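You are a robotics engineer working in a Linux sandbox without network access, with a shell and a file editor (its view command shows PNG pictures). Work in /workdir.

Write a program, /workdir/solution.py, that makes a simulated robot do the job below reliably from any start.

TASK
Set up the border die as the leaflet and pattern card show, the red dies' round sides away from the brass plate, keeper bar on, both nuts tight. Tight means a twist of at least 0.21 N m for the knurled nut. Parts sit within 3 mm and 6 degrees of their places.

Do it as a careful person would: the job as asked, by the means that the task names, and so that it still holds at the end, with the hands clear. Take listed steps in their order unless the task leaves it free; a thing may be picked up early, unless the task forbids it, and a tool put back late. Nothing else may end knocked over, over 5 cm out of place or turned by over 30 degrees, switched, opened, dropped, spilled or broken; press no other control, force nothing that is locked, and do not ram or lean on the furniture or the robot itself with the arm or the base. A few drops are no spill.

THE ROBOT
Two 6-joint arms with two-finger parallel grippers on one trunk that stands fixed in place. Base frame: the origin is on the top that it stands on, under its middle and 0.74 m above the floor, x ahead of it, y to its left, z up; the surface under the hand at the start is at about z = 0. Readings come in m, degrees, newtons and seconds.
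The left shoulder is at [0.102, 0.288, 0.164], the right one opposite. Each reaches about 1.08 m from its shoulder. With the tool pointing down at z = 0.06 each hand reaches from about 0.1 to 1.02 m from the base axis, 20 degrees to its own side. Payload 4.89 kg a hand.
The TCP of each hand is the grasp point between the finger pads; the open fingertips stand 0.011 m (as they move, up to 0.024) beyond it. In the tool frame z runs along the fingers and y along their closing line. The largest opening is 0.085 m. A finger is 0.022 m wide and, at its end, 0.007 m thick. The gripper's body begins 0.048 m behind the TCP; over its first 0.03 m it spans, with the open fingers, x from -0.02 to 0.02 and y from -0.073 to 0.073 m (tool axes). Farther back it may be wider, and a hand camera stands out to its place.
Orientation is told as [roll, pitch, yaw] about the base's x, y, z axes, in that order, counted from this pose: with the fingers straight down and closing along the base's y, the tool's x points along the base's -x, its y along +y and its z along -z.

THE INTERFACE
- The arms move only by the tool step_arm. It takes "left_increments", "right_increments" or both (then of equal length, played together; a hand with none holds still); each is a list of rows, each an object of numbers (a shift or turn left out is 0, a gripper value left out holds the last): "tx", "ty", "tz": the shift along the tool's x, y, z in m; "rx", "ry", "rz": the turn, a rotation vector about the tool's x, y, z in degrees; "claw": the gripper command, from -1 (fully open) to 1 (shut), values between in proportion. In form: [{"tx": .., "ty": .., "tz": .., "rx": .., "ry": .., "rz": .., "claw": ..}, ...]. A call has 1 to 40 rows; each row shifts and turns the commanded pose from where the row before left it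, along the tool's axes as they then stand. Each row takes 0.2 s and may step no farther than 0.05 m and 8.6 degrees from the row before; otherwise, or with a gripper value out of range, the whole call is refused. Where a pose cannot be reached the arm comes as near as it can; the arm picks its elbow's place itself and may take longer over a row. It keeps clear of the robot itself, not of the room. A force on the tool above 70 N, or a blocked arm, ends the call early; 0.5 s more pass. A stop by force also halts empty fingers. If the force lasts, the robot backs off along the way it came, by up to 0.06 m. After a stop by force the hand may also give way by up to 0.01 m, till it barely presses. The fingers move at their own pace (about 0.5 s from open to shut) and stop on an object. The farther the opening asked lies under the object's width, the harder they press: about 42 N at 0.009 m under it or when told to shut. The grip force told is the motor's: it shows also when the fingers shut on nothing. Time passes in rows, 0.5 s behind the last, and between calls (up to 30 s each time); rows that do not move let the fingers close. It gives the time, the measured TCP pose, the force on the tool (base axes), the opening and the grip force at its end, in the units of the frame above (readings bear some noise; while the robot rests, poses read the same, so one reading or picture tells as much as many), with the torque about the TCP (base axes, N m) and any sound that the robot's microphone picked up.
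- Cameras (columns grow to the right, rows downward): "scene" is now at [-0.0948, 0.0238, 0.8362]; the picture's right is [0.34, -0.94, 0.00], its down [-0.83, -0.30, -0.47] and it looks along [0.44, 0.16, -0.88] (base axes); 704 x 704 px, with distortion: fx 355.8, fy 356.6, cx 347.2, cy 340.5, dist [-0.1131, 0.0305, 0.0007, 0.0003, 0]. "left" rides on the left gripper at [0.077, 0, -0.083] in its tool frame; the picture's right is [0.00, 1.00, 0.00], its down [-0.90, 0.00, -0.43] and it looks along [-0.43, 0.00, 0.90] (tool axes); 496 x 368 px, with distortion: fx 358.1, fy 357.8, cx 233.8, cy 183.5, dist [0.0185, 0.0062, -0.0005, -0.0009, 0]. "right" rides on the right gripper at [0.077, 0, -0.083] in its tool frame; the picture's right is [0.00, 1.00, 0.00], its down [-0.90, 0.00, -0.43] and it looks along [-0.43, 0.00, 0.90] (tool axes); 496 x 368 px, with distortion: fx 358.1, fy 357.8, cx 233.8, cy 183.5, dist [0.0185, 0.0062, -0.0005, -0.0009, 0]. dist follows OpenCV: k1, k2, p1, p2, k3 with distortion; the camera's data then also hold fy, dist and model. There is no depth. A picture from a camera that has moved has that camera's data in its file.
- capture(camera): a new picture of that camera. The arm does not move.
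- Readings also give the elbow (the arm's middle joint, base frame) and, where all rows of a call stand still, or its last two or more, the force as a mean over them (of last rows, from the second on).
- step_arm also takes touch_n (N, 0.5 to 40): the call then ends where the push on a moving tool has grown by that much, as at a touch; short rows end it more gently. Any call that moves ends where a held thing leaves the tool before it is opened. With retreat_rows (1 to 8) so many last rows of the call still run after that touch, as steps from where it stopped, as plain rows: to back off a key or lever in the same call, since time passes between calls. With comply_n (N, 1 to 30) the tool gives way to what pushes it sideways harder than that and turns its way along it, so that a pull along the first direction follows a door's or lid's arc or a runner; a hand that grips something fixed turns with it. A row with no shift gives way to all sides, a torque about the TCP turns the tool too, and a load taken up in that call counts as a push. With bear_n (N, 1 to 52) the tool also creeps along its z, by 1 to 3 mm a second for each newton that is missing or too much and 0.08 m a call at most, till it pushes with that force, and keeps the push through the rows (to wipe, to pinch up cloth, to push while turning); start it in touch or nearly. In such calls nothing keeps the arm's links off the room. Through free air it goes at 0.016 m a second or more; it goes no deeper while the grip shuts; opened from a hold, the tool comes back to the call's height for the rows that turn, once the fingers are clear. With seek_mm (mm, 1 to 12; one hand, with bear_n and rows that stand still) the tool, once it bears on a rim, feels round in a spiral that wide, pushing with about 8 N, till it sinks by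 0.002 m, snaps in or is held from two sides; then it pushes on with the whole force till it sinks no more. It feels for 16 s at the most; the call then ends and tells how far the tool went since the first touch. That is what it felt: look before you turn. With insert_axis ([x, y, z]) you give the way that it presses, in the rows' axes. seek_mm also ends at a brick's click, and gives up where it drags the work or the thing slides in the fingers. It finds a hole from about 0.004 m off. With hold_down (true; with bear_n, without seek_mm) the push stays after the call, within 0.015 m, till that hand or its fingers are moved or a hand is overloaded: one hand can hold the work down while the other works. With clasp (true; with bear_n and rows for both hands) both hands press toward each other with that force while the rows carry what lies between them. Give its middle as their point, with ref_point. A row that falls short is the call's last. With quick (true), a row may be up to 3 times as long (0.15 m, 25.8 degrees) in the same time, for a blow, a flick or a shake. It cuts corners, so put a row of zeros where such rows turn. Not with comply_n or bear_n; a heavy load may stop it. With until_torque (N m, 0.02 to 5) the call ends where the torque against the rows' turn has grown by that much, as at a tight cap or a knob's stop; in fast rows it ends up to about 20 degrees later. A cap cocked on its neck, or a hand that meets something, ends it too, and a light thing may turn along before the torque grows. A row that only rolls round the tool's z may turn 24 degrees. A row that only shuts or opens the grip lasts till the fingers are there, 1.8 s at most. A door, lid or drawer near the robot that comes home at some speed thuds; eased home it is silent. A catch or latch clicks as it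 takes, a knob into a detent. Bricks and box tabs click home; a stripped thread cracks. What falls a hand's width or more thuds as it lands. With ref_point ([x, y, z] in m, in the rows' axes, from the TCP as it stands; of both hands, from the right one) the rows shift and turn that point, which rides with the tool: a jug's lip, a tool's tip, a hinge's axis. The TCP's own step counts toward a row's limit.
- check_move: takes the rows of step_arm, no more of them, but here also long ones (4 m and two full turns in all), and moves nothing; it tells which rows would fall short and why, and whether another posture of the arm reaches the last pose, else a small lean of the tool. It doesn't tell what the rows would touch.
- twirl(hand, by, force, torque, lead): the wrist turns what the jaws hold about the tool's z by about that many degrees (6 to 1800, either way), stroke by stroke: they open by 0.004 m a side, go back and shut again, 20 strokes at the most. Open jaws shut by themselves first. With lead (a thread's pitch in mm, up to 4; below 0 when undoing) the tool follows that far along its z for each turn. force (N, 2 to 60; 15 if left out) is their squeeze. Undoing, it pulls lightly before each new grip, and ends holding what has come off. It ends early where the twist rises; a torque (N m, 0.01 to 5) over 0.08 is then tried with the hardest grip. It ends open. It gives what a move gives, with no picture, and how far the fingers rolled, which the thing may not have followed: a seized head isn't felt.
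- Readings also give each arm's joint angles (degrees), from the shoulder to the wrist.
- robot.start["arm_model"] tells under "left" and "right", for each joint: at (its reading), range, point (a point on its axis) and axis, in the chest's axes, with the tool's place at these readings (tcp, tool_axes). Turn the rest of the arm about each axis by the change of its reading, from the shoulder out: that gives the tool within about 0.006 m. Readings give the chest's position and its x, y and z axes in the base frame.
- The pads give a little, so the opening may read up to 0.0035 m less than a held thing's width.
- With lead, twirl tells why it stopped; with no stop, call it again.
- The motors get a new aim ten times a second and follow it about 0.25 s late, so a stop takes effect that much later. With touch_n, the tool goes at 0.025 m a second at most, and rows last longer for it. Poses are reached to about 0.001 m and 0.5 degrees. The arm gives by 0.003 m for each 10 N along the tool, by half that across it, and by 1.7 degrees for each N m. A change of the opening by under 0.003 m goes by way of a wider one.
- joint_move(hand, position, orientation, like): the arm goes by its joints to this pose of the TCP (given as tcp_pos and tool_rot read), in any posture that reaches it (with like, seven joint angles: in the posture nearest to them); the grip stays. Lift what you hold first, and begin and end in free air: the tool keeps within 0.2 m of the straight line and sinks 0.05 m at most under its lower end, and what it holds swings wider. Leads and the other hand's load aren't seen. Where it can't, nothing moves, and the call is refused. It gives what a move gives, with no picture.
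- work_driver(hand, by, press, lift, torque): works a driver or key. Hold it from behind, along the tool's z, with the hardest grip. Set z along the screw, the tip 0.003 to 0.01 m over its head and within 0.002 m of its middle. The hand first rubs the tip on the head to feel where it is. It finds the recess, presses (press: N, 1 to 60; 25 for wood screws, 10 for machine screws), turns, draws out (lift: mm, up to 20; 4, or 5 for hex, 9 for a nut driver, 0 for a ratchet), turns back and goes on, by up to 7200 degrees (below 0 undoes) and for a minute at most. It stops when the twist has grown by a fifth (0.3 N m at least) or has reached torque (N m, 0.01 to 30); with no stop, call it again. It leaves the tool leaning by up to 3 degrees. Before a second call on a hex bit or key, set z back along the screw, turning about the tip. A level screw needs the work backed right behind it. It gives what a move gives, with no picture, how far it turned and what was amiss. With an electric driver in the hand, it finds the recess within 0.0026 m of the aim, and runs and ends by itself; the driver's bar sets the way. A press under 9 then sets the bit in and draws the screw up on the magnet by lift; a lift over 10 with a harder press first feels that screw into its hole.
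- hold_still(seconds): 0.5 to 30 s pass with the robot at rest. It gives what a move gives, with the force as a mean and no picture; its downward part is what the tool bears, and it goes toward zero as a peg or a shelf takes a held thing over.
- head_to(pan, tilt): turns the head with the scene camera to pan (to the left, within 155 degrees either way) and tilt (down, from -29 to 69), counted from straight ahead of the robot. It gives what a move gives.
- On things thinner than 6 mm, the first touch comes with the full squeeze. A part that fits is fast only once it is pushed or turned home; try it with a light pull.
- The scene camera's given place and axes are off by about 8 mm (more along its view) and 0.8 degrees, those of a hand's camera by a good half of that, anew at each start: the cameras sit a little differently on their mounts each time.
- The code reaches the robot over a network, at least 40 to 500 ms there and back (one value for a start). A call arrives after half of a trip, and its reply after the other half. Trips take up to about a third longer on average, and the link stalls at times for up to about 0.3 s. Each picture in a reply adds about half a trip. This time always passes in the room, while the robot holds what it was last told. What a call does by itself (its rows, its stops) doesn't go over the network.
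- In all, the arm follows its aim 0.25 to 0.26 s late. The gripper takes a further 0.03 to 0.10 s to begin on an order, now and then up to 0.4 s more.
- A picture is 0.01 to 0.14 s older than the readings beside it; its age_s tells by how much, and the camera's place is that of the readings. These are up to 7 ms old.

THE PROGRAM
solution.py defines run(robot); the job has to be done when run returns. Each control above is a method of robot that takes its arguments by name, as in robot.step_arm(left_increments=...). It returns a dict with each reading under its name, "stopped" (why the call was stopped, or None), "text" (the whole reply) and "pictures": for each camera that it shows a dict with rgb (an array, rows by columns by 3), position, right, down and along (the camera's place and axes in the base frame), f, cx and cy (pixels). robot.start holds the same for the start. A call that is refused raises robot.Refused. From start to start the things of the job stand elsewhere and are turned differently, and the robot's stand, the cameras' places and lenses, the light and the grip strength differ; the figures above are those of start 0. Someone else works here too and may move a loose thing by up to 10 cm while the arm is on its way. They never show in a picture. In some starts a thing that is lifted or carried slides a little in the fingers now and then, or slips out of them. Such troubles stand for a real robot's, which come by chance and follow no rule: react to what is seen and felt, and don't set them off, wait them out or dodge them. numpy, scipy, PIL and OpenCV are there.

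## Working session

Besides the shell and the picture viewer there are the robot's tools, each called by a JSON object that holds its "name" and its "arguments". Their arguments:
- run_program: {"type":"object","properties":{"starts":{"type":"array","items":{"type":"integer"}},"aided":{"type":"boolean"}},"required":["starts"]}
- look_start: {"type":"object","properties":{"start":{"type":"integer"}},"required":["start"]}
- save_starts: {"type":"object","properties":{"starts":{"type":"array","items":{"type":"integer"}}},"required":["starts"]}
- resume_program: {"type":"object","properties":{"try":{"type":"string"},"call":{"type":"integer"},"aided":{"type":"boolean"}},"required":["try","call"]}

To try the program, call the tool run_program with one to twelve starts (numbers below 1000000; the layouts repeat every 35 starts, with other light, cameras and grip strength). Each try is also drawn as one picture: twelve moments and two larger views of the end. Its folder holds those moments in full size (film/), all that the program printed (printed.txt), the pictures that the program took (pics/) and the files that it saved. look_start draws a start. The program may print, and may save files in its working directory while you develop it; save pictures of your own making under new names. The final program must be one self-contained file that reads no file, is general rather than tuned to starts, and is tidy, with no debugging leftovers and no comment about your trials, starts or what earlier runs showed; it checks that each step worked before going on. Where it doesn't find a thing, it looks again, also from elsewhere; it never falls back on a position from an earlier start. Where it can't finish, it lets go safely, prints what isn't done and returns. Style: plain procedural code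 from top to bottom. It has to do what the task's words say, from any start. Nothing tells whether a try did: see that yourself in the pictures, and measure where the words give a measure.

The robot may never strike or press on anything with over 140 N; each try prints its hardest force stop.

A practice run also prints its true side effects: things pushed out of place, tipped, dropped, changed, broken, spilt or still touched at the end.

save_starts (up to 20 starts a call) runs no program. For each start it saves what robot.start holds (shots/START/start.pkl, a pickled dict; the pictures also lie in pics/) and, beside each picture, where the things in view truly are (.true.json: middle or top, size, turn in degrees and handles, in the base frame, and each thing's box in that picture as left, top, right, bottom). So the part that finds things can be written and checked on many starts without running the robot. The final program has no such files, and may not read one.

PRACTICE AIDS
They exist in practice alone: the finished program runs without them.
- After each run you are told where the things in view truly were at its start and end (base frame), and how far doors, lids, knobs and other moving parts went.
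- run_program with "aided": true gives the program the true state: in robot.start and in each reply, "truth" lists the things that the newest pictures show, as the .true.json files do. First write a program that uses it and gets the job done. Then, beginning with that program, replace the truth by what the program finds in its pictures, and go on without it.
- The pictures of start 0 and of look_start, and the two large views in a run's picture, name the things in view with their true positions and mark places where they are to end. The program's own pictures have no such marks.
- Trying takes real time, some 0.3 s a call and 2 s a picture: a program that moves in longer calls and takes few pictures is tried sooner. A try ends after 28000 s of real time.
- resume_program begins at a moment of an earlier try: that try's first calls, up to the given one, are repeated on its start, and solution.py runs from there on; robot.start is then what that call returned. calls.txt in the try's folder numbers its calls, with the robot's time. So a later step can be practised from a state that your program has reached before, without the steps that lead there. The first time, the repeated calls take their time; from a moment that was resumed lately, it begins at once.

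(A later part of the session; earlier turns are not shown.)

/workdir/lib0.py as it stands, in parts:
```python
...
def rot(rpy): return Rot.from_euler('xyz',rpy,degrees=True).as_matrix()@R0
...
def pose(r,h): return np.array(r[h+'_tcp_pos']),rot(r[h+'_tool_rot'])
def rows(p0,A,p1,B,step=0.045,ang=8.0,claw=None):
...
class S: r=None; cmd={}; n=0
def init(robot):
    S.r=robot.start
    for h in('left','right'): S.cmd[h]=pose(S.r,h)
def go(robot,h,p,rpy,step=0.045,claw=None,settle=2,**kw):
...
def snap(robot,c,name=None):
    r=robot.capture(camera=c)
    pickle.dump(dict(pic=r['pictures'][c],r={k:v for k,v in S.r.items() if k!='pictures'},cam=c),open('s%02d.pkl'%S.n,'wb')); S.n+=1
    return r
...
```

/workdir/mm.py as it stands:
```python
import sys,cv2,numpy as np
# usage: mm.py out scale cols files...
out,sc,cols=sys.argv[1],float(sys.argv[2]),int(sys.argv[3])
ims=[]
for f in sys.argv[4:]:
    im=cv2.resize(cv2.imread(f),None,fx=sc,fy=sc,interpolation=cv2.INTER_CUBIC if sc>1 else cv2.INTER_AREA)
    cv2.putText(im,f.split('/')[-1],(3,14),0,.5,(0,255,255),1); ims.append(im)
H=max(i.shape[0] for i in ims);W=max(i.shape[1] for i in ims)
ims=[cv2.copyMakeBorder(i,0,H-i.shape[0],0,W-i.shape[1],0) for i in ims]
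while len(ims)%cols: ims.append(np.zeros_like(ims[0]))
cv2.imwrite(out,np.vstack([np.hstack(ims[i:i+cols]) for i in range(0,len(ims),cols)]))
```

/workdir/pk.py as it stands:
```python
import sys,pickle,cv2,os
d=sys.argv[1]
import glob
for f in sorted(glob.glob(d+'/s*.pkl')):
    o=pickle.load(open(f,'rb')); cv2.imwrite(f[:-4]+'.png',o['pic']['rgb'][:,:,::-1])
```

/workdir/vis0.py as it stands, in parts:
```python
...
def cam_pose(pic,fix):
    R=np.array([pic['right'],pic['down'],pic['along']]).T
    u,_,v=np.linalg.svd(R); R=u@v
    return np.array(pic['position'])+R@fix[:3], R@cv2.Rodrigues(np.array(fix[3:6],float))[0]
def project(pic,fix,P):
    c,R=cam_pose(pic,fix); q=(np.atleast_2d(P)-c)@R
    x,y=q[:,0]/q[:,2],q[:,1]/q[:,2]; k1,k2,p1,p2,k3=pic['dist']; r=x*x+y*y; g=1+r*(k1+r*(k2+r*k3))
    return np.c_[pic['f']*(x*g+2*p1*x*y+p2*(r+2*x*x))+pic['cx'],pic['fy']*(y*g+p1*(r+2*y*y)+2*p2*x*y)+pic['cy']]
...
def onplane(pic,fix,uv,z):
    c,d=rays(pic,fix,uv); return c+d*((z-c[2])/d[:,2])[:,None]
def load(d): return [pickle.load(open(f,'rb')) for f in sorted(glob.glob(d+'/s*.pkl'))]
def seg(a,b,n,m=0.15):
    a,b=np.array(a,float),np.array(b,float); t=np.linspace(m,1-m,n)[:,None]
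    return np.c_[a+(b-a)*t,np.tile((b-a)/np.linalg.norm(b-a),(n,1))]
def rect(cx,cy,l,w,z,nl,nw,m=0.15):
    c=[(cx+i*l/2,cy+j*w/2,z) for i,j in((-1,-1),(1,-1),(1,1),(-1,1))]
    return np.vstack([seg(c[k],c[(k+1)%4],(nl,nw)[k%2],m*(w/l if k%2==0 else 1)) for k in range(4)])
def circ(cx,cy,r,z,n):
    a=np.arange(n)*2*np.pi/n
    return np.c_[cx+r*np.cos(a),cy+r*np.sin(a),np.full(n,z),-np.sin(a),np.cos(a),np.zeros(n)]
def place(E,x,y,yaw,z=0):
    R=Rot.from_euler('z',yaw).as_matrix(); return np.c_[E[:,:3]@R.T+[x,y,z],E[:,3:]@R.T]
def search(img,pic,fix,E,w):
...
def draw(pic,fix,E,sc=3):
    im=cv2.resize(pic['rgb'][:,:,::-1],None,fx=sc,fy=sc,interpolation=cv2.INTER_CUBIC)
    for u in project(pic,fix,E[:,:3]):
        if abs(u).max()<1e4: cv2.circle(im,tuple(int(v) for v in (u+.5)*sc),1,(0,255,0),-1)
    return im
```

View /workdir/v/a.png

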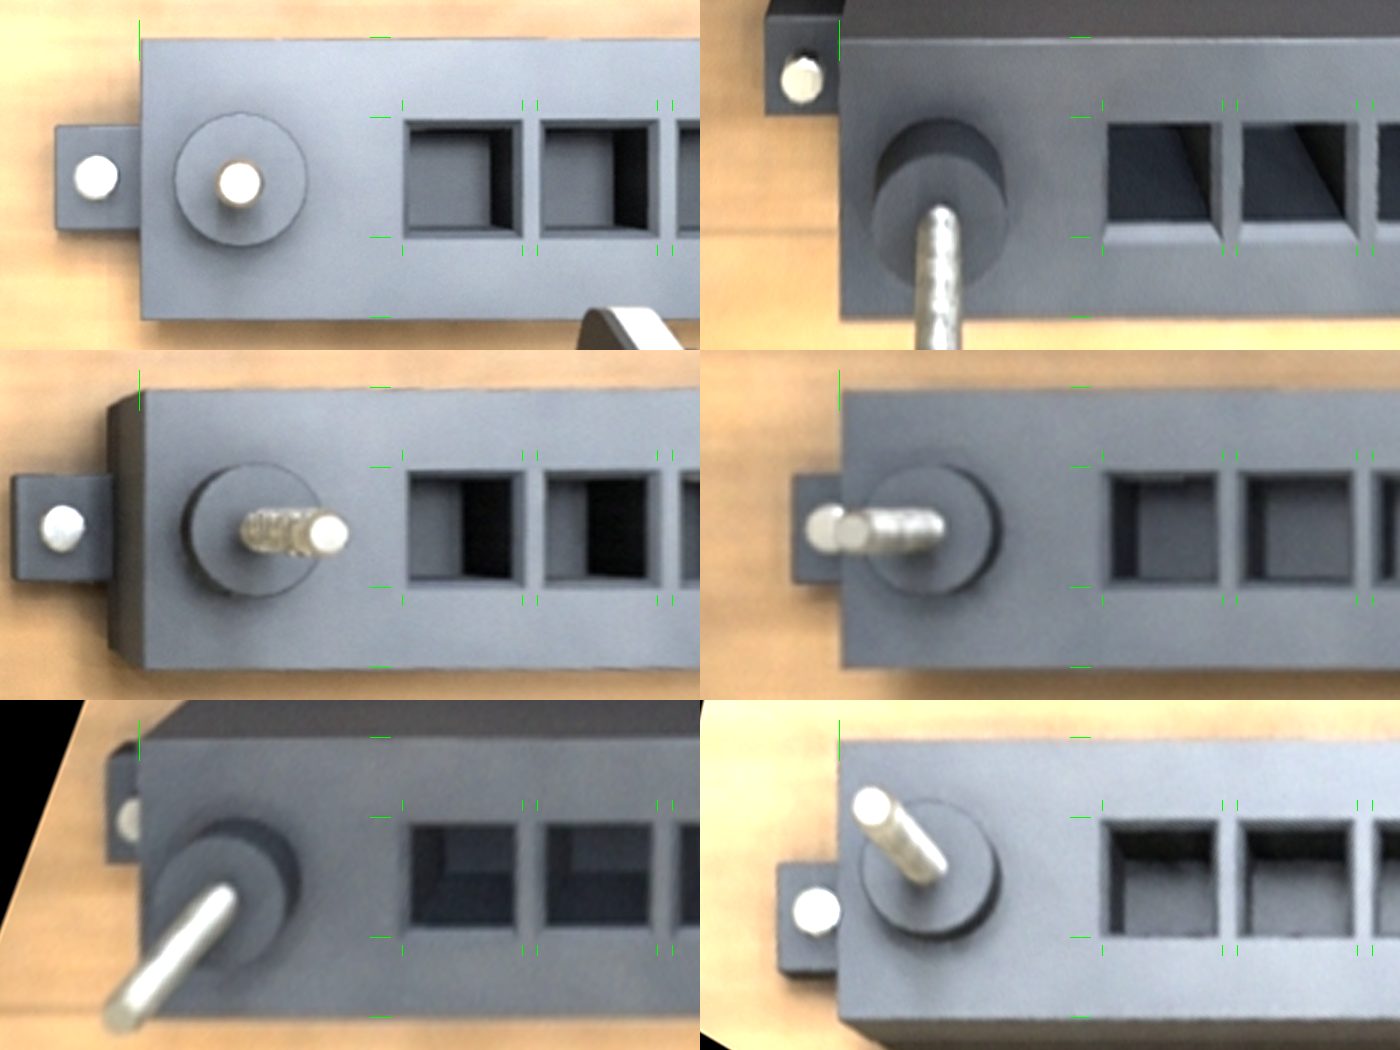

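```bash
cd /workdir; cat > geo.py <<'E'
from vis0 import *
np.set_printoptions(precision=4,suppress=True,linewidth=200)
V=load('runs/005_start1'); pics=[v['pic'] for v in V][:13]
imgs=[cv2.GaussianBlur(p['rgb'].astype(np.float32),(0,0),0.5) for p in pics]
names='x y yaw H L W pitch pocket stud bossr bossz chamf studz studr'.split()
N=len(names)
def model(q,c,kind=None):
    x,y,yaw,H,L,W,pitch,m,sd,br,bz,ch,sz,sr=q
    cl=Rot.from_euler('z',-yaw).apply(c-[x,y,0])
    out=rect(0,0,L,W,H,60,14)
    inn=np.vstack([rect(i*pitch,0,m,m,H-ch,4,4,0.2) for i in range(-4,5)])
    nrm=np.c_[inn[:,4],-inn[:,3],0*inn[:,3]]
    d=cl-inn[:,:3]
    hid=(d*nrm).sum(1)>d[:,2]
    inn[hid,:3]+=nrm[hid]*ch+[0,0,ch]
    st=[]
    for s in(-1,1):
        v=cl[:2]-[s*sd,0]; v/=np.linalg.norm(v)
        for k in(-1,1): st.append(seg([s*sd-k*v[1]*sr,k*v[0]*sr,bz],[s*sd-k*v[1]*sr,k*v[0]*sr,sz],10))
        cc=circ(s*sd,0,sr,sz,12); a=np.arctan2(-v[1],-v[0])+np.linspace(-1,1,7)
        st.append(np.c_[s*sd+sr*np.cos(a),sr*np.sin(a),np.full(7,sz),-np.sin(a),np.cos(a),0*a])
    E=[out,inn]+[circ(s*sd,0,br,bz,24) for s in(-1,1)]+st
    if kind: return np.concatenate([np.full(len(e),min(i,4)) for i,e in enumerate(E)])
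    return place(np.vstack(E),x,y,yaw)
q=np.r_[0.3254,0.0004,1.572,0.027,0.3455,0.056,0.027,0.0208,0.1525,0.0127,0.033,0.0013,0.064,0.004,np.load('fix1.npy')]
C=[cam_pose(p,q[N:])[0] for p in pics]
for it,w in enumerate((4,3,3,2,2,2,1.5,1.5)):
    obs=[search(im,p,q[N:],model(q[:N],c),w) for im,p,c in zip(imgs,pics,C)]
    def res(v,sep=False):
        r=[((project(p,v[N:],model(v[:N],c)[:,:3])-u)*n).sum(1)[ok] for p,c,(u,n,ok) in zip(pics,C,obs)]
        if sep: return r
        return np.concatenate(r)
    q=least_squares(res,q,loss='cauchy',f_scale=max(.3,w/6),x_scale=1e-3,max_nfev=8).x
    r=res(q,True); print(w,np.median(np.abs(np.concatenate(r))).round(3),q[:N],q[N:N+3]*1e3,np.degrees(q[N+3:]))
print(dict(zip(names,(q[:N]*1e3).round(2).tolist())))
for p,c,(u,n,ok) in zip(pics,C,obs):
    def f(v): 
        E=model(q[:N],c)[:,:3]+v; return ((project(p,q[N:],E)-u)*n).sum(1)[ok]
    v=least_squares(f,np.zeros(3),loss='cauchy',f_scale=.3,x_scale=1e-3).x; k=model(q[:N],c,1)[ok]
    print((v*1e3).round(2),[float(np.median(abs(f(v)[k==j])).round(2)) if (k==j).any() else None for j in range(5)])
np.save('fix1.npy',q[N:])
cv2.imwrite('v/a.png',np.vstack([np.hstack([draw(pics[i],q[N:],model(q[:N],C[i]),2) for i in j]) for j in((8,9),(3,7))]))
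E
python3 geo.py
```

```text
4 0.331 [0.3254 0.0003 1.5704 0.0267 0.344  0.0558 0.027  0.0211 0.1522 0.0126 0.0327 0.0014 0.0651 0.0038] [-1.5882  3.1783  6.001 ] [ 0.154  -0.0235 -0.3902]
3 0.306 [0.3255 0.0003 1.5703 0.0267 0.3439 0.0558 0.027  0.021  0.1521 0.0125 0.0327 0.0013 0.0664 0.0038] [-1.5623  3.1101  6.0909] [ 0.1384 -0.0292 -0.387 ]
3 0.317 [0.3255 0.0003 1.5703 0.0267 0.344  0.0558 0.027  0.021  0.1521 0.0125 0.0327 0.0013 0.0669 0.0038] [-1.5976  3.1192  6.0736] [ 0.1407 -0.0205 -0.3844]
2 0.23 [0.3255 0.0003 1.5703 0.0266 0.344  0.0558 0.027  0.0208 0.1521 0.0125 0.0326 0.0012 0.0669 0.0038] [-1.5377  3.0758  6.1464] [ 0.1344 -0.0331 -0.3878]
2 0.215 [0.3255 0.0003 1.5703 0.0266 0.3439 0.0558 0.027  0.0208 0.1521 0.0124 0.0325 0.0012 0.0669 0.0038] [-1.5848  3.0721  6.1519] [ 0.1318 -0.0214 -0.3863]
2 0.208 [0.3255 0.0003 1.5704 0.0266 0.3439 0.0558 0.027  0.0208 0.1521 0.0125 0.0326 0.0012 0.0668 0.0038] [-1.593   3.0878  6.1129] [ 0.1352 -0.0187 -0.3905]
1.5 0.17 [0.3255 0.0003 1.5704 0.0266 0.3439 0.0558 0.027  0.0208 0.1521 0.0124 0.0325 0.0012 0.0668 0.0039] [-1.5878  3.0887  6.1197] [ 0.1361 -0.0215 -0.3896]
1.5 0.17 [0.3255 0.0003 1.5704 0.0266 0.344  0.0558 0.027  0.0208 0.1521 0.0125 0.0325 0.0012 0.0668 0.0039] [-1.563   3.0776  6.1425] [ 0.1345 -0.0266 -0.3877]
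{'x': 325.5, 'y': 0.27, 'yaw': 1570.37, 'H': 26.62, 'L': 343.97, 'W': 55.81, 'pitch': 27.01, 'pocket': 20.75, 'stud': 152.07, 'bossr': 12.46, 'bossz': 32.52, 'chamf': 1.18, 'studz': 66.81, 'studr': 3.87}
[ 0.09  0.09 -0.38] [0.19, 1.16, 0.12, 0.17, 0.23]
[-0.09  0.05  0.06] [0.11, 0.11, 0.14, 0.13, 0.21]
[-0.07 -0.13 -0.12] [0.18, 0.1, 0.12, 0.22, 0.28]
[0.   0.26 0.36] [0.14, 0.21, 0.11, None, 0.69]
[ 0.07 -0.08  0.07] [0.2, 0.15, None, None, None]
[-0.09  0.05 -0.13] [0.27, 0.15, None, 0.12, 0.28]
[ 0.05 -0.06 -0.11] [0.09, 0.37, 0.28, None, 0.27]
[ 0.    0.35 -0.28] [0.18, 0.3, 0.34, None, 0.46]
[ 0.    0.17 -0.34] [0.28, 0.14, 0.16, None, 0.97]
[-0.18 -0.12  0.11] [0.16, 0.14, 0.22, None, 0.15]
[ 0.01  0.02 -0.15] [0.14, 0.14, 0.86, None, None]
[-0.13  0.24 -0.08] [0.2, 0.22, None, 0.27, None]
[ 0.01  0.07 -0.02] [0.12, 0.06, None, None, None]
```

```bash
cd /workdir; cat > geo3.py <<'E'
from vis0 import *
np.set_printoptions(precision=4,suppress=True,linewidth=200)
V=load('runs/005_start1'); pics=[v['pic'] for v in V]
fix=np.load('fix1.npy')
imgs=[cv2.GaussianBlur(p['rgb'].astype(np.float32),(0,0),0.5) for p in pics]
def prism(poly,z0,z1,cl,n=6,bottom=True):
    poly=np.array(poly); E=[]; m=len(poly)
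    d=np.roll(poly,-1,0)-poly; nr=np.c_[d[:,1],-d[:,0]]; front=((cl[:2]-poly)*nr).sum(1)>0
    for i in range(m):
        a,b=poly[i],poly[(i+1)%m]; k=n if np.linalg.norm(d[i])>0.006 else 2
        E.append(seg([*a,z1],[*b,z1],k,.2))
        if front[i] and bottom: E.append(seg([*a,z0],[*b,z0],k,.2))
        if front[i]!=front[i-1]: E.append(seg([*a,z0],[*a,z1],n))
    return np.vstack(E)
def sq(w,l=None):
    l=l or w; return [(-l/2,-w/2),(l/2,-w/2),(l/2,w/2),(-l/2,w/2)]
def ng(r,n=24): return [(r*np.cos(a),r*np.sin(a)) for a in np.arange(n)*2*np.pi/n]
def dee(w): return [(-w/2,w/2),(-w/2,-w/2)]+[(w/2*np.cos(a),w/2*np.sin(a)) for a in np.linspace(-np.pi/2,np.pi/2,9)]
def fit(model,q,ids,ws=(5,4,3,2,2,1.5)):
    q=np.array(q,float)
    for w in ws:
        cl=[Rot.from_euler('z',-q[2]).apply(cam_pose(pics[i],fix)[0]-[q[0],q[1],0]) for i in ids]
        # freeze topology by linearising
        Es=[place(model(q,c),*q[:3]) for c in cl]; J=[];r=[]
        for i,c,E in zip(ids,cl,Es):
            u,n,ok=search(imgs[i],pics[i],fix,E,w); p0=project(pics[i],fix,E[:,:3]); r.append(((p0-u)*n).sum(1)[ok]); cols=[]
            for k in range(len(q)):
                qq=q.copy(); qq[k]+=1e-7; cols.append((((project(pics[i],fix,place(model(qq,c),*qq[:3])[:,:3])-p0)*n).sum(1)/1e-7)[ok])
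            J.append(np.array(cols).T)
        J=np.vstack(J); r=np.concatenate(r)
        q+=least_squares(lambda v:np.r_[r+J@v,v*10],np.zeros(len(q)),loss='cauchy',f_scale=.4,x_scale=1e-3).x
    print((q*1e3).round(2),np.degrees(q[2]).round(1),np.median(abs(r)).round(2))
    return q,[(i,place(model(q,c),*q[:3])) for i,c in zip(ids,cl)]
red=lambda q,c:np.vstack([prism(sq(q[3]),0,q[4],c),prism(dee(q[5]),q[4],q[6],c)])
yel=lambda q,c:np.vstack([prism(sq(q[3]),0,q[4],c),prism(sq(q[5]),q[4],q[6],c)])
out=[]
for m,q,ids in((red,[0.396,0.064,np.radians(33),.02,.022,.014,.049],[0,1,2,3,4,11,12,16]),(yel,[0.473,-0.252,np.radians(-148),.02,.022,.014,.049],[22,23,9]),
   (lambda q,c:np.vstack([prism(ng(q[3]),0,q[4],c),circ(0,0,q[5],q[4],12)]),[0.409,0.197,0,.015,.013,.004],[14,15,16,1]),
   (lambda q,c:np.vstack([prism(sq(q[3],.336),0,q[4],c,30,False)]+[rect(i*.027,0,q[5],q[5],q[4]-.0012,4,4,.2) for i in range(-4,5)]+[circ(s*.152,0,q[6],q[4]-.0012,12) for s in(-1,1)]),[0.461,-0.05,np.radians(-84),.034,.01,.016,.0045],[0,2,3,11,13,16,6])):
    q,o=fit(m,q,ids)
    for i,E in o[-3:]:
        im=draw(pics[i],fix,E,4); u=(np.clip(project(pics[i],fix,E[:,:3]).mean(0),[60,50],[435,317])*4).astype(int); out.append(im[u[1]-200:u[1]+200,u[0]-240:u[0]+240])
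cv2.imwrite('v/a.png',np.vstack([np.hstack(out[i:i+3]) for i in range(0,12,3)]))
E
python3 geo3.py
```

```text
[396.98  64.11 589.77  19.98  22.37  13.75  48.13] 33.8 0.19
[  473.57  -252.15 -2631.94    19.53    21.81    13.44    48.74] -150.8 0.19
[409.19 196.97 -10.07  14.16  11.9    4.25] -0.6 0.16
[  461.89   -49.75 -1472.03    33.91     8.11    15.68     4.53] -84.3 0.16
```

View /workdir/v/a.png

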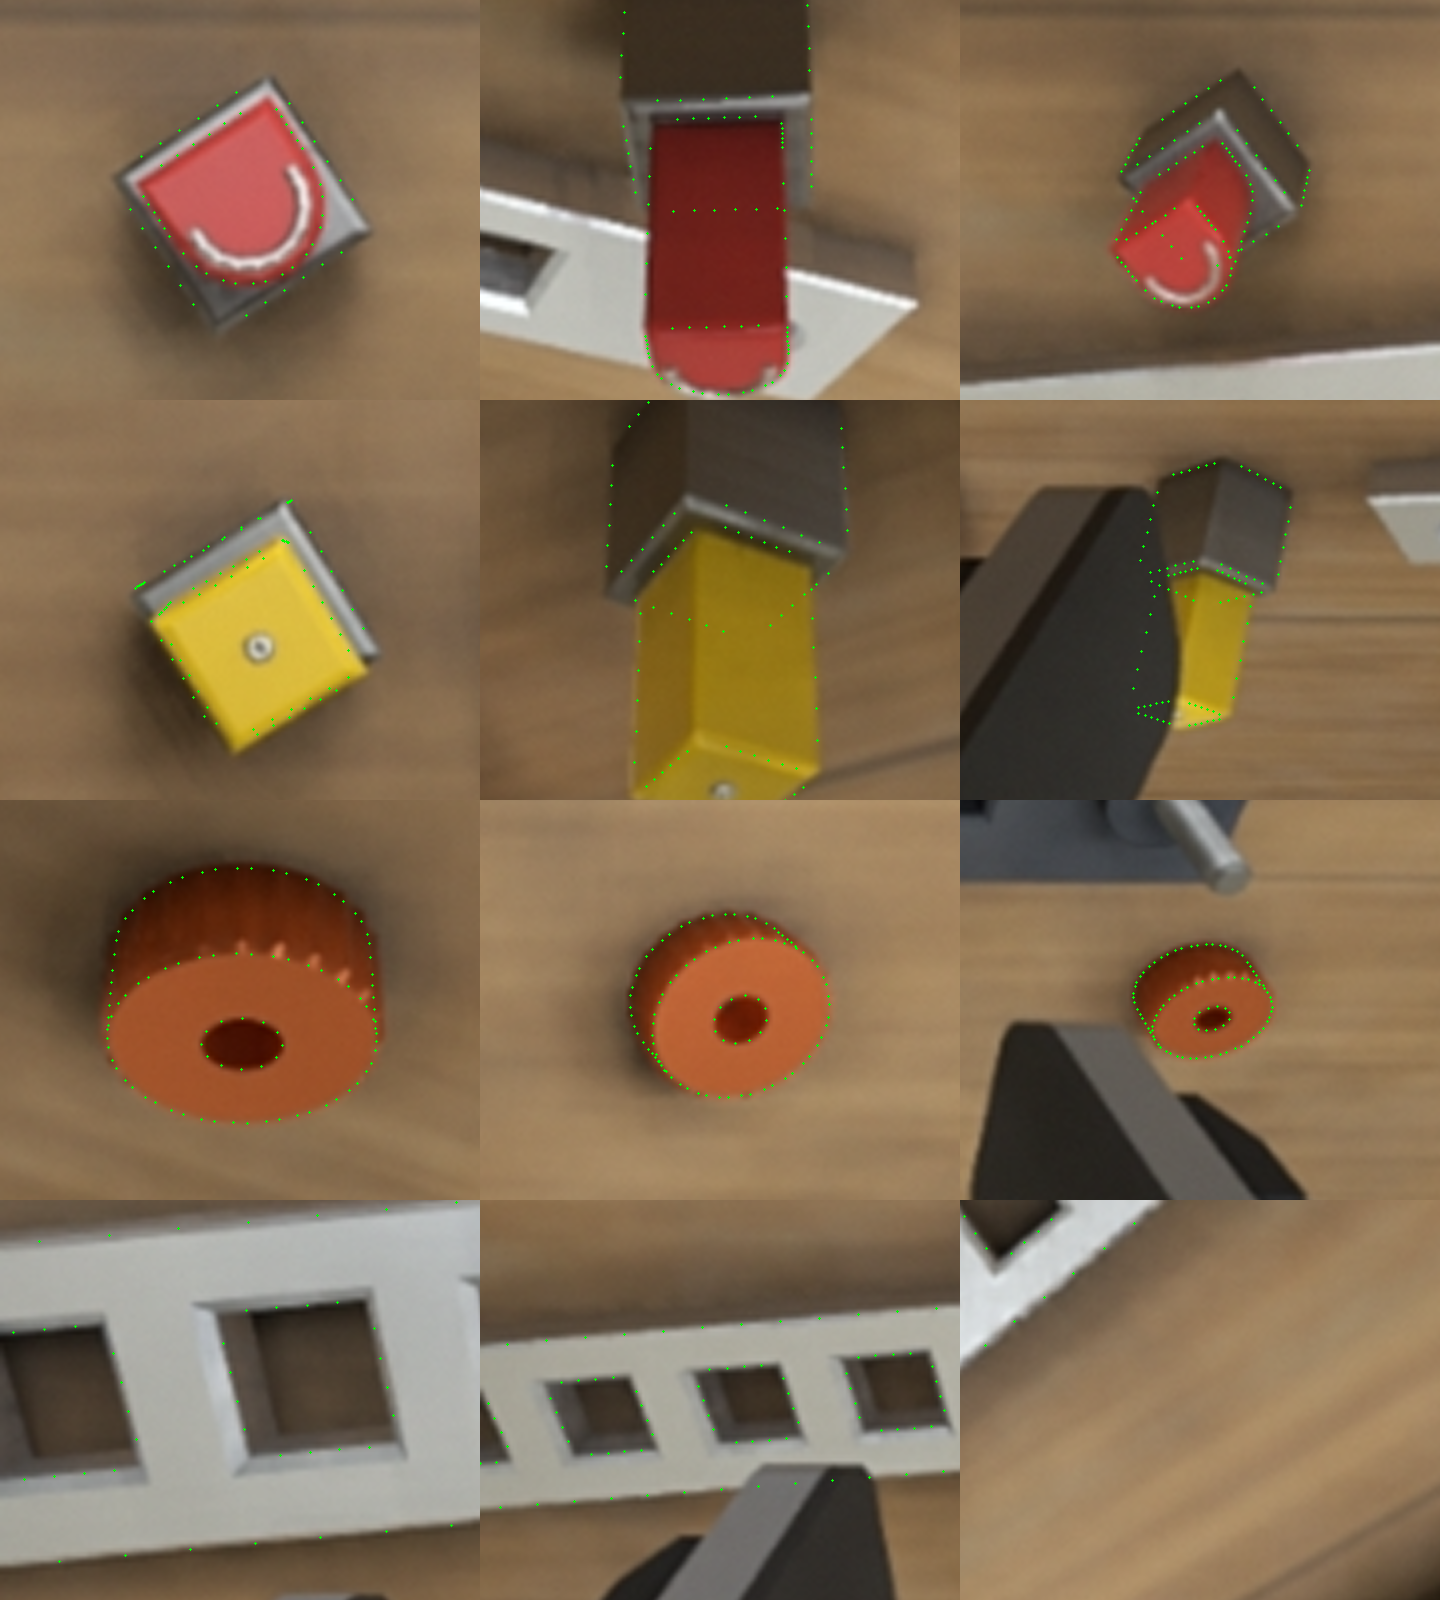

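```bash
cd /workdir; cat lib0.py > solution.py; cat >> solution.py <<'E'
BASE={'left':np.array([.06,.42]),'right':np.array([.06,-.42])}
def chk(robot,h,way):
    p0,A=S.cmd[h]; rs=[]
    for p,yaw in way:
        B=rot([0,0,yaw]); rs+=rows(p0,A,np.array(p,float),B,step=1,ang=170); p0,A=np.array(p,float),B
    return robot.check_move(**{h+'_increments':rs})['text']
def polar(h,r,az,z): return [BASE[h][0]+r*np.cos(np.radians(az)),BASE[h][1]+r*np.sin(np.radians(az)),z]
def run(robot):
    init(robot)
    go(robot,'left',[0.42,0.42,0.38],[0,0,0]); go(robot,'right',[0.42,-0.42,0.38],[0,0,0])
    for pan,tilt in((-80,45),(80,45),(150,50),(0,69)):
        S.r=robot.head_to(pan=pan,tilt=tilt); snap(robot,'scene')
    out=open('probe.txt','w')
    for z in(0.03,0.055,0.13,0.25):
        for yaw in(0,45,90,135,180,-45,-90,-135):
            print('own',z,yaw,chk(robot,'right',[(polar('right',.36,0,z),yaw/2),(polar('right',.36,0,z),yaw),(polar('right',.1,0,z),yaw)]),file=out)
    for yaw in(0,90,180,-90):
        for y in(-0.15,-0.08,0,0.08,0.15):
            print('pole',y,yaw,chk(robot,'right',[([.3,y,.055],yaw/2),([.3,y,.055],yaw),([-.1,y,.055],yaw)]),file=out)
    for az in(30,60,90):
        go(robot,'left',polar('left',.36,az,.38),[0,0,az]); go(robot,'right',polar('right',.36,-az,.38),[0,0,-az]); snap(robot,'scene')
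    go(robot,'right',[.3,-.6,.38],[0,0,0]);go(robot,'right',[.35,-.1,.3],[0,0,0])
    for az in(90,135):
        go(robot,'left',polar('left',.36,az,.38),[0,0,az]); snap(robot,'scene')
        for a in(20,0,-30,-60,-90,-120,-143):
            for dy in(0,90,180,-90):
                yaw=(a+180+dy+180)%360-180
                print('far',az,a,dy,chk(robot,'right',[([.3,.1,.13],yaw/2),([.3,.1,.13],yaw),(polar('left',.25,max(a,-100),.13),yaw),(polar('left',.25,max(a,-100),.055),yaw),(polar('left',.17,a,.055),yaw),(polar('left',.07,a,.055),yaw)]),file=out)
    out.close()
E
```

```text
(no output)
```

{"name": "run_program", "arguments": {"starts": [7]}}

```text
start 7: the program ran to its end; ended at 75 s after 133 calls; force stops 0; side effects: none; picture: runs/006_start7/film.png
truly, at the start (base frame, m): red scale die middle [0.334, 0.207, 0.025], turned 13.0 degrees; red scale die middle [0.1, -0.276, 0.025], turned -62.0 degrees; blue ring die middle [0.402, -0.156, 0.025], turned -97.0 degrees; green star die middle [0.069, 0.058, 0.025], turned -131.0 degrees; red scale die middle [0.276, -0.203, 0.025], turned 57.0 degrees; yellow dot die middle [0.314, 0.051, 0.025], turned 36.0 degrees; red scale die middle [0.455, -0.403, 0.025], turned 1.0 degrees; keeper bar middle [0.222, -0.239, 0.005], turned -89.0 degrees; knurled nut middle [0.443, -0.091, 0.007], turned 176.0 degrees; knurled nut middle [0.449, -0.47, 0.007], turned -88.0 degrees; pattern card middle [0.632, -0.601, 0.05], turned -65.0 degrees; die leaflet middle [0.631, -0.199, 0.133], turned -79.0 degrees
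truly, at the end (base frame, m): red scale die middle [0.334, 0.207, 0.025], turned 13.0 degrees; yellow dot die middle [0.174, -0.502, 0.025], turned -167.0 degrees; red scale die middle [0.1, -0.276, 0.025], turned -62.0 degrees; blue ring die middle [0.402, -0.156, 0.025], turned -97.0 degrees; green star die middle [0.069, 0.058, 0.025], turned -131.0 degrees; blue ring die middle [0.27, -0.538, 0.025], turned 76.0 degrees; red scale die middle [0.276, -0.203, 0.025], turned 57.0 degrees; yellow dot die middle [0.314, 0.051, 0.025], turned 36.0 degrees; red scale die middle [0.455, -0.403, 0.025], turned 1.0 degrees; keeper bar middle [0.222, -0.239, 0.005], turned -89.0 degrees; knurled nut middle [0.443, -0.091, 0.007], turned 176.0 degrees; knurled nut middle [0.449, -0.47, 0.007], turned -88.0 degrees; die leaflet middle [0.631, -0.199, 0.133], turned -79.0 degrees; white line die middle [0.255, 0.12, 0.025], turned 7.0 degrees
left [0.42 0.42 0.38] [0, 0, 0] -> err [-3.5 -0.3 -0.6] [0.0, 0.0, 0.0] None 3.1 [-22.1, -21.6, 0.0, 102.5, 80.8, 90.0, -22.0] [0.0, -0.6, -0.2] 0.0852
right [ 0.42 -0.42  0.38] [0, 0, 0] -> err [-1.  -0.3  1.4] [0.0, 0.0, 0.0] None 4.9 [-22.0, -21.3, 0.0, 102.0, 80.7, 90.0, -22.0] [-0.3, 0.1, 1.1] 0.0852
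left [0.3718 0.6    0.38  ] [0, 0, 30] -> err [-0.4 -0.5  1.4] [-0.1, 0.1, 30.0] None 34.6 [-51.9, -21.1, 0.0, 101.8, 80.6, 89.9, -21.9] [0.0, 0.4, 0.0] 0.0852
right [ 0.3718 -0.6     0.38  ] [0, 0, -30] -> err [ 0.   0.4 -0.4] [-0.1, 0.0, -30.0] None 36.8 [-51.8, -21.1, 0.0, 102.2, 81.0, 90.1, -21.8] [0.9, 0.2, -0.4] 0.0852
left [0.24   0.7318 0.38  ] [0, 0, 60] -> err [-1.  0. -2.] [0.0, 0.0, 60.1] None 39.5 [-82.0, -21.2, 0.0, 102.5, 81.3, 90.0, -22.0] [0.4, -0.4, 0.1] 0.0852
right [ 0.24   -0.7318  0.38  ] [0, 0, -60] -> err [ 2.2 -0.   0.9] [0.1, 0.0, -60.3] None 41.6 [-81.5, -20.9, 0.0, 101.9, 80.9, 89.9, -21.3] [-0.3, 0.2, 0.0] 0.0852
left [0.06 0.78 0.38] [0, 0, 90] -> err [-1.  -0.4  0. ] [-0.1, 0.1, 90.2] None 44.3 [-112.0, -21.1, 0.0, 102.0, 80.8, 90.0, -21.9] [0.7, 0.7, 0.5] 0.0852
right [ 0.06 -0.78  0.38] [0, 0, -90] -> err [-0.4  1.  -0.2] [-0.1, -0.1, -89.9] None 46.5 [-111.9, -21.3, 0.0, 102.3, 81.1, 90.1, -22.0] [-0.2, -0.1, -1.4] 0.0852
right [ 0.3  -0.6   0.38] [0, 0, 0] -> err [-0.5  0.7 -1. ] [-0.2, -0.1, -0.2] None 50.5 [-63.4, -30.4, 0.0, 107.1, 76.9, 90.0, -63.2] [0.0, 0.1, -1.0] 0.0852
right [ 0.35 -0.1   0.3 ] [0, 0, 0] -> err [ 0.4  0.5 -0.8] [-0.2, -0.1, -0.2] None 54.2 [29.9, -10.6, 0.0, 106.5, 95.9, 90.2, 30.1] [0.1, 0.4, 1.0] 0.0852
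left [0.06 0.78 0.38] [0, 0, 90] -> err [-0.4 -0.6  0.2] [0.0, 0.1, 90.1] None 55.8 [-112.0, -21.1, 0.0, 102.0, 80.8, 90.0, -21.8] [-0.2, -0.4, -0.2] 0.0852
left [-0.1946  0.6746  0.38  ] [0, 0, 135] -> err [-1.9 -1.   0.8] [-0.2, 0.0, 134.9] None 66.8 [-157.2, -21.0, 0.0, 101.8, 80.7, 89.8, -22.4] [0.8, -0.2, 0.1] 0.0852
```

```bash
cd /workdir; P=runs/006_start7; python3 pk.py $P; python3 mm.py v/a.png 0.7 3 $P/s0[0-6].png $P/s08.png; cat > pr.py <<'E'
import re,sys,collections
T=collections.OrderedDict()
for l in open(sys.argv[1]):
    w=l.split(); k=4 if w[0]=='far' else 3
    m=re.search(r'\(row (\d+): (.*?); short by ([\d.]+)',l)
    T.setdefault(' '.join(w[:k-1]),[]).append(w[k-1]+':'+(f"r{m[1]} {m[2].split()[-1][:5]} {m[3]}" if m else 'ok'))
for k,v in T.items(): print(k,' | '.join(v))
E
python3 pr.py $P/probe.txt; cut -d'(' -f2 $P/probe.txt | sed 's/row [0-9]*: //; s/short by.*degrees//' | cut -c1-150 | sort | uniq -c | sort -rn | head
```

```text
own 0.03 0:r3 body 0.149 | 45:r3 body 0.148 | 90:r3 body 0.148 | 135:r3 body 0.148 | 180:r2 shoul 0.002 | -45:r3 body 0.148 | -90:r3 body 0.148 | -135:r3 body 0.148
own 0.055 0:r3 body 0.125 | 45:r3 body 0.121 | 90:r3 body 0.123 | 135:r3 body 0.122 | 180:r2 shoul 0.002 | -45:r3 body 0.129 | -90:r3 body 0.123 | -135:r3 body 0.122
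own 0.13 0:r3 body 0.093 | 45:r3 body 0.113 | 90:r3 body 0.095 | 135:r3 shoul 0.105 | 180:r2 shoul 0.002 | -45:r3 body 0.107 | -90:r3 body 0.095 | -135:r3 body 0.112
own 0.25 0:r3 body 0.058 | 45:r3 body 0.06 | 90:r3 body 0.056 | 135:r3 shoul 0.105 | 180:r2 shoul 0.002 | -45:r3 body 0.054 | -90:r3 body 0.056 | -135:r3 body 0.057
pole -0.15 0:ok | 90:ok | 180:ok | -90:r3 shoul 0.046
pole -0.08 0:r3 body 0.158 | 90:ok | 180:r3 body 0.157 | -90:r3 body 0.122
pole 0 0:r3 body 0.203 | 90:r3 body 0.204 | 180:r3 body 0.164 | -90:r3 body 0.204
pole 0.08 0:r3 body 0.159 | 90:r3 body 0.13 | 180:r3 body 0.159 | -90:r3 body 0.13
pole 0.15 0:r3 arm 0.256 | 90:r3 body 0.131 | 180:r3 arm 0.249 | -90:r3 arm 0.295
far 90 20 0:r2 shoul 0.001 | 90:r3 arm 0.201 | 180:r3 arm 0.172 | -90:r3 arm 0.171
far 90 0 0:r2 shoul 0.001 | 90:r3 arm 0.062 | 180:r3 arm 0.06 | -90:r3 arm 0.062
far 90 -30 0:r5 arm 0.029 | 90:r3 shoul 0.124 | 180:r5 arm 0.033 | -90:r5 arm 0.033
far 90 -60 0:r6 arm 0.072 | 90:r2 shoul 0.002 | 180:r5 arm 0.013 | -90:r6 body 0.094
far 90 -90 0:r6 arm 0.062 | 90:r2 shoul 0.001 | 180:r5 arm 0.006 | -90:r6 body 0.089
far 90 -120 0:r6 arm 0.061 | 90:r6 body 0.092 | 180:r3 shoul 0.247 | -90:r6 body 0.091
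far 90 -143 0:r6 arm 0.061 | 90:r6 body 0.077 | 180:r2 shoul 0.001 | -90:r6 body 0.079
far 135 20 0:r2 shoul 0.001 | 90:r3 shoul 0.056 | 180:r3 shoul 0.057 | -90:r3 shoul 0.056
far 135 0 0:r2 shoul 0.001 | 90:r6 body 0.091 | 180:r5 arm 0.017 | -90:r6 body 0.091
far 135 -30 0:r6 arm 0.066 | 90:r3 shoul 0.124 | 180:r5 arm 0.009 | -90:r6 body 0.085
far 135 -60 0:r6 arm 0.064 | 90:r2 shoul 0.002 | 180:r5 arm 0.006 | -90:r6 body 0.094
far 135 -90 0:r6 arm 0.061 | 90:r2 shoul 0.001 | 180:r5 arm 0.004 | -90:r6 body 0.089
far 135 -120 0:r6 arm 0.062 | 90:r6 body 0.092 | 180:r3 shoul 0.247 | -90:r6 body 0.091
far 135 -143 0:r6 arm 0.064 | 90:r6 body 0.077 | 180:r2 shoul 0.001 | -90:r6 body 0.079
     36 the arm would meet the robot's body; ; no clear posture reaches the last pose from here)
     24 the arm would meet the other arm; ; no clear posture reaches the last pose from here)
     21 joint 6 at its end 
     14 the arm would meet the robot's body;  about the base axes)
      3 the arm would meet the robot's body; ; another posture of the arm reaches the last pose)
      3 the arm would meet the other arm;  about the base axes)
      3 joint 3 at its end 
      1 pole -0.15 90 every row is in reach
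      1 pole -0.15 180 every row is in reach
      1 pole -0.15 0 every row is in reach
```

View /workdir/v/a.png

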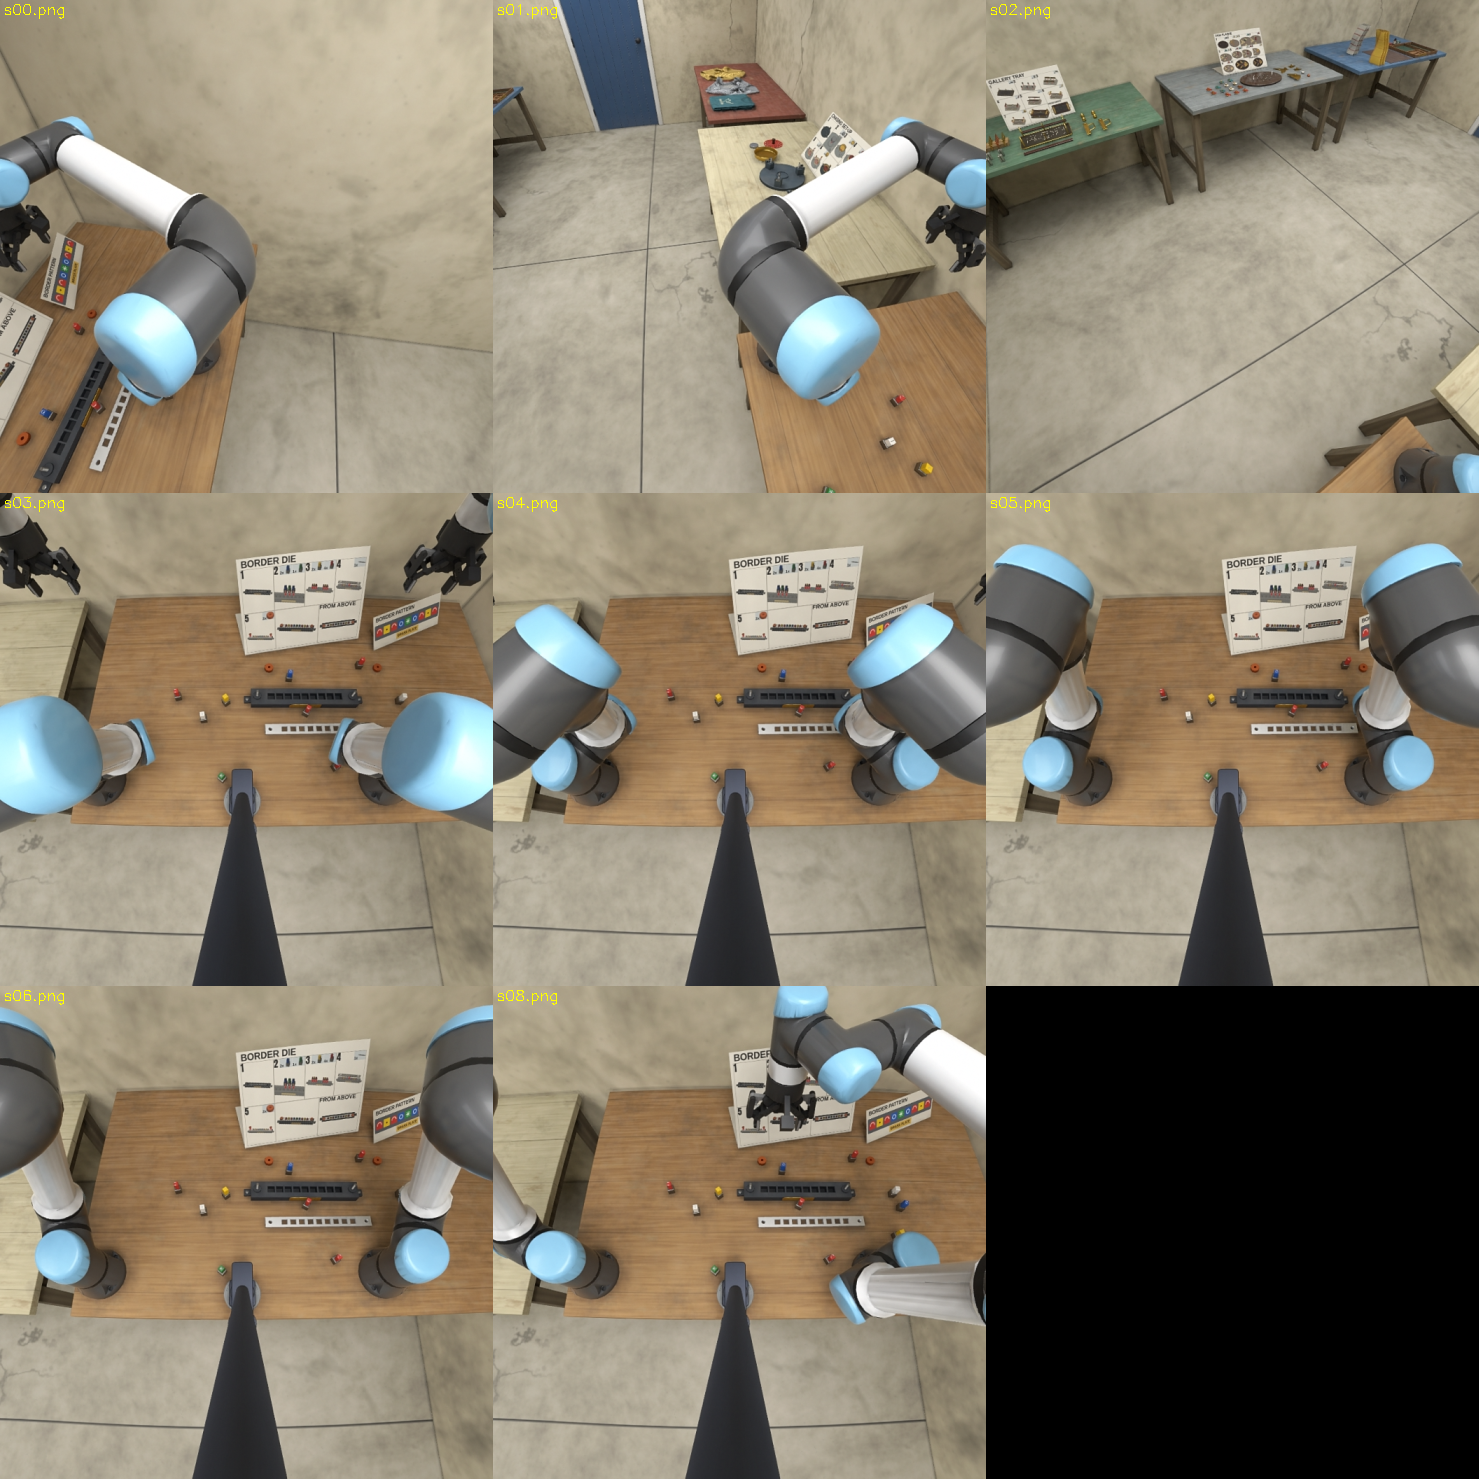

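```bash
cd /workdir; cat > g4.py <<'E'
from vis0 import *
V=load('runs/006_start7'); z=np.zeros(6)
p=V[0]['pic']; print('wall foot',onplane(p,z,np.array([[260,322],[490,352]])/.7,-0.74),'table corner',onplane(p,z,np.array([[256,245],[100,223]])/.7,0))
p=V[3]['pic']; print('table',onplane(p,z,np.array([[116,598-493],[458,598-493],[72,823-493]])/.7,0))
E
python3 g4.py
cat lib0.py > solution.py; cat >> solution.py <<'E'
BASE={'left':np.array([.06,.42]),'right':np.array([.06,-.42])}
def chk(robot,h,way):
    p0,A=S.cmd[h]; rs=[]
    for p,rpy in way:
        B=rot(rpy); rs+=rows(p0,A,np.array(p,float),B,step=1,ang=170); p0,A=np.array(p,float),B
    return robot.check_move(**{h+'_increments':rs})['text']
def polar(h,r,az,z): return [BASE[h][0]+r*np.cos(np.radians(az)),BASE[h][1]+r*np.sin(np.radians(az)),z]
def mv(robot,h,p,rpy,step=.045,claw=None,tail=0,**kw):
    p0,A=pose(S.r,h); p=np.array(p,float)
    S.r=robot.step_arm(**{h+'_increments':rows(p0,A,p,rot(rpy),step=step,claw=claw)+[{}]*tail},**kw)
    q,Q=pose(S.r,h); S.cmd[h]=(q,Q)
    print('mv',p.round(4),'err',np.round((q-p)*1000,1),np.degrees(Rot.from_matrix(Q@rot(rpy).T).as_rotvec()).round(2),S.r['stopped'],S.r['time'],S.r[h+'_ft_force'],S.r[h+'_moment'],S.r[h+'_grip_width'],S.r[h+'_finger_force'])
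def fine(robot,h,p,rpy,n=4,**kw):
    for i in range(n): mv(robot,h,p,rpy,**kw)
def claw(robot,h,w):
    S.r=robot.step_arm(**{h+'_increments':[{'claw':float(np.clip(1-2*w/.085,-1,1))}]}); print('claw',w,S.r[h+'_grip_width'],S.r[h+'_finger_force'],S.r['time'],S.r[h+'_ft_force'],S.r[h+'_tcp_pos'])
def run(robot):
    init(robot); h='right'
    go(robot,'left',[0.42,0.42,0.38],[0,0,0]); go(robot,'right',[0.42,-0.42,0.38],[0,0,0])
    out=open('probe.txt','w')
    for z in(0.025,0.05):
      for tilt in(15,30,45):
        for yaw in(0,22,45,70,-22,-45,-70):
            print(f'own{z}',tilt,yaw,chk(robot,'right',[(polar('right',.3,0,z+.05),[0,tilt,yaw]),(polar('right',.3,0,z),[0,tilt,yaw]),(polar('right',.05,0,z),[0,tilt,yaw])]),file=out)
    out.close()
    go(robot,'right',[0.3,-0.12,0.2],[0,0,90]); go(robot,'left',[0.3,0.0,0.2],[60,0,0][::1] and [0,-60,-90])
    for w in(.085,.044,.026):
        claw(robot,h,w); snap(robot,'left')
    go(robot,'left',[0.42,0.42,0.3],[0,0,0])
    d=[0.397,0.0641]; y=33.8+90
    fine(robot,h,d+[.10],[0,0,y]); snap(robot,h)
    fine(robot,h,d+[.051],[0,0,y],step=.02); snap(robot,h)
    claw(robot,h,0); snap(robot,h)
    mv(robot,h,d+[.13],[0,0,y]); snap(robot,h)
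    t=[0.3255,0.0003+0.054]
    fine(robot,h,t+[.13],[0,0,90],n=1)
    fine(robot,h,t+[.085],[0,0,90],n=4); snap(robot,h)
    for z in(.079,.076,.073,.070,.066,.063,.061,.059):
        mv(robot,h,t+[z],[0,0,90],touch_n=6,tail=2)
        if S.r['stopped']: print(S.r['text']); break
    snap(robot,h)
    claw(robot,h,.026); snap(robot,h)
    mv(robot,h,t+[.13],[0,0,90],tail=1); snap(robot,h)
E
```

```text
wall foot [[-0.09744506 -0.96014252 -0.74      ]
 [-1.50640895 -0.96609189 -0.74      ]] table corner [[-0.05587068 -0.90311179  0.        ]
 [ 0.67572873 -0.9162432   0.        ]]
table [[ 7.95552397e-01  5.12150097e-01  0.00000000e+00]
 [ 8.21115848e-01 -9.04646494e-01 -1.11022302e-16]
 [-6.39495578e-02  4.96266281e-01  0.00000000e+00]]
```

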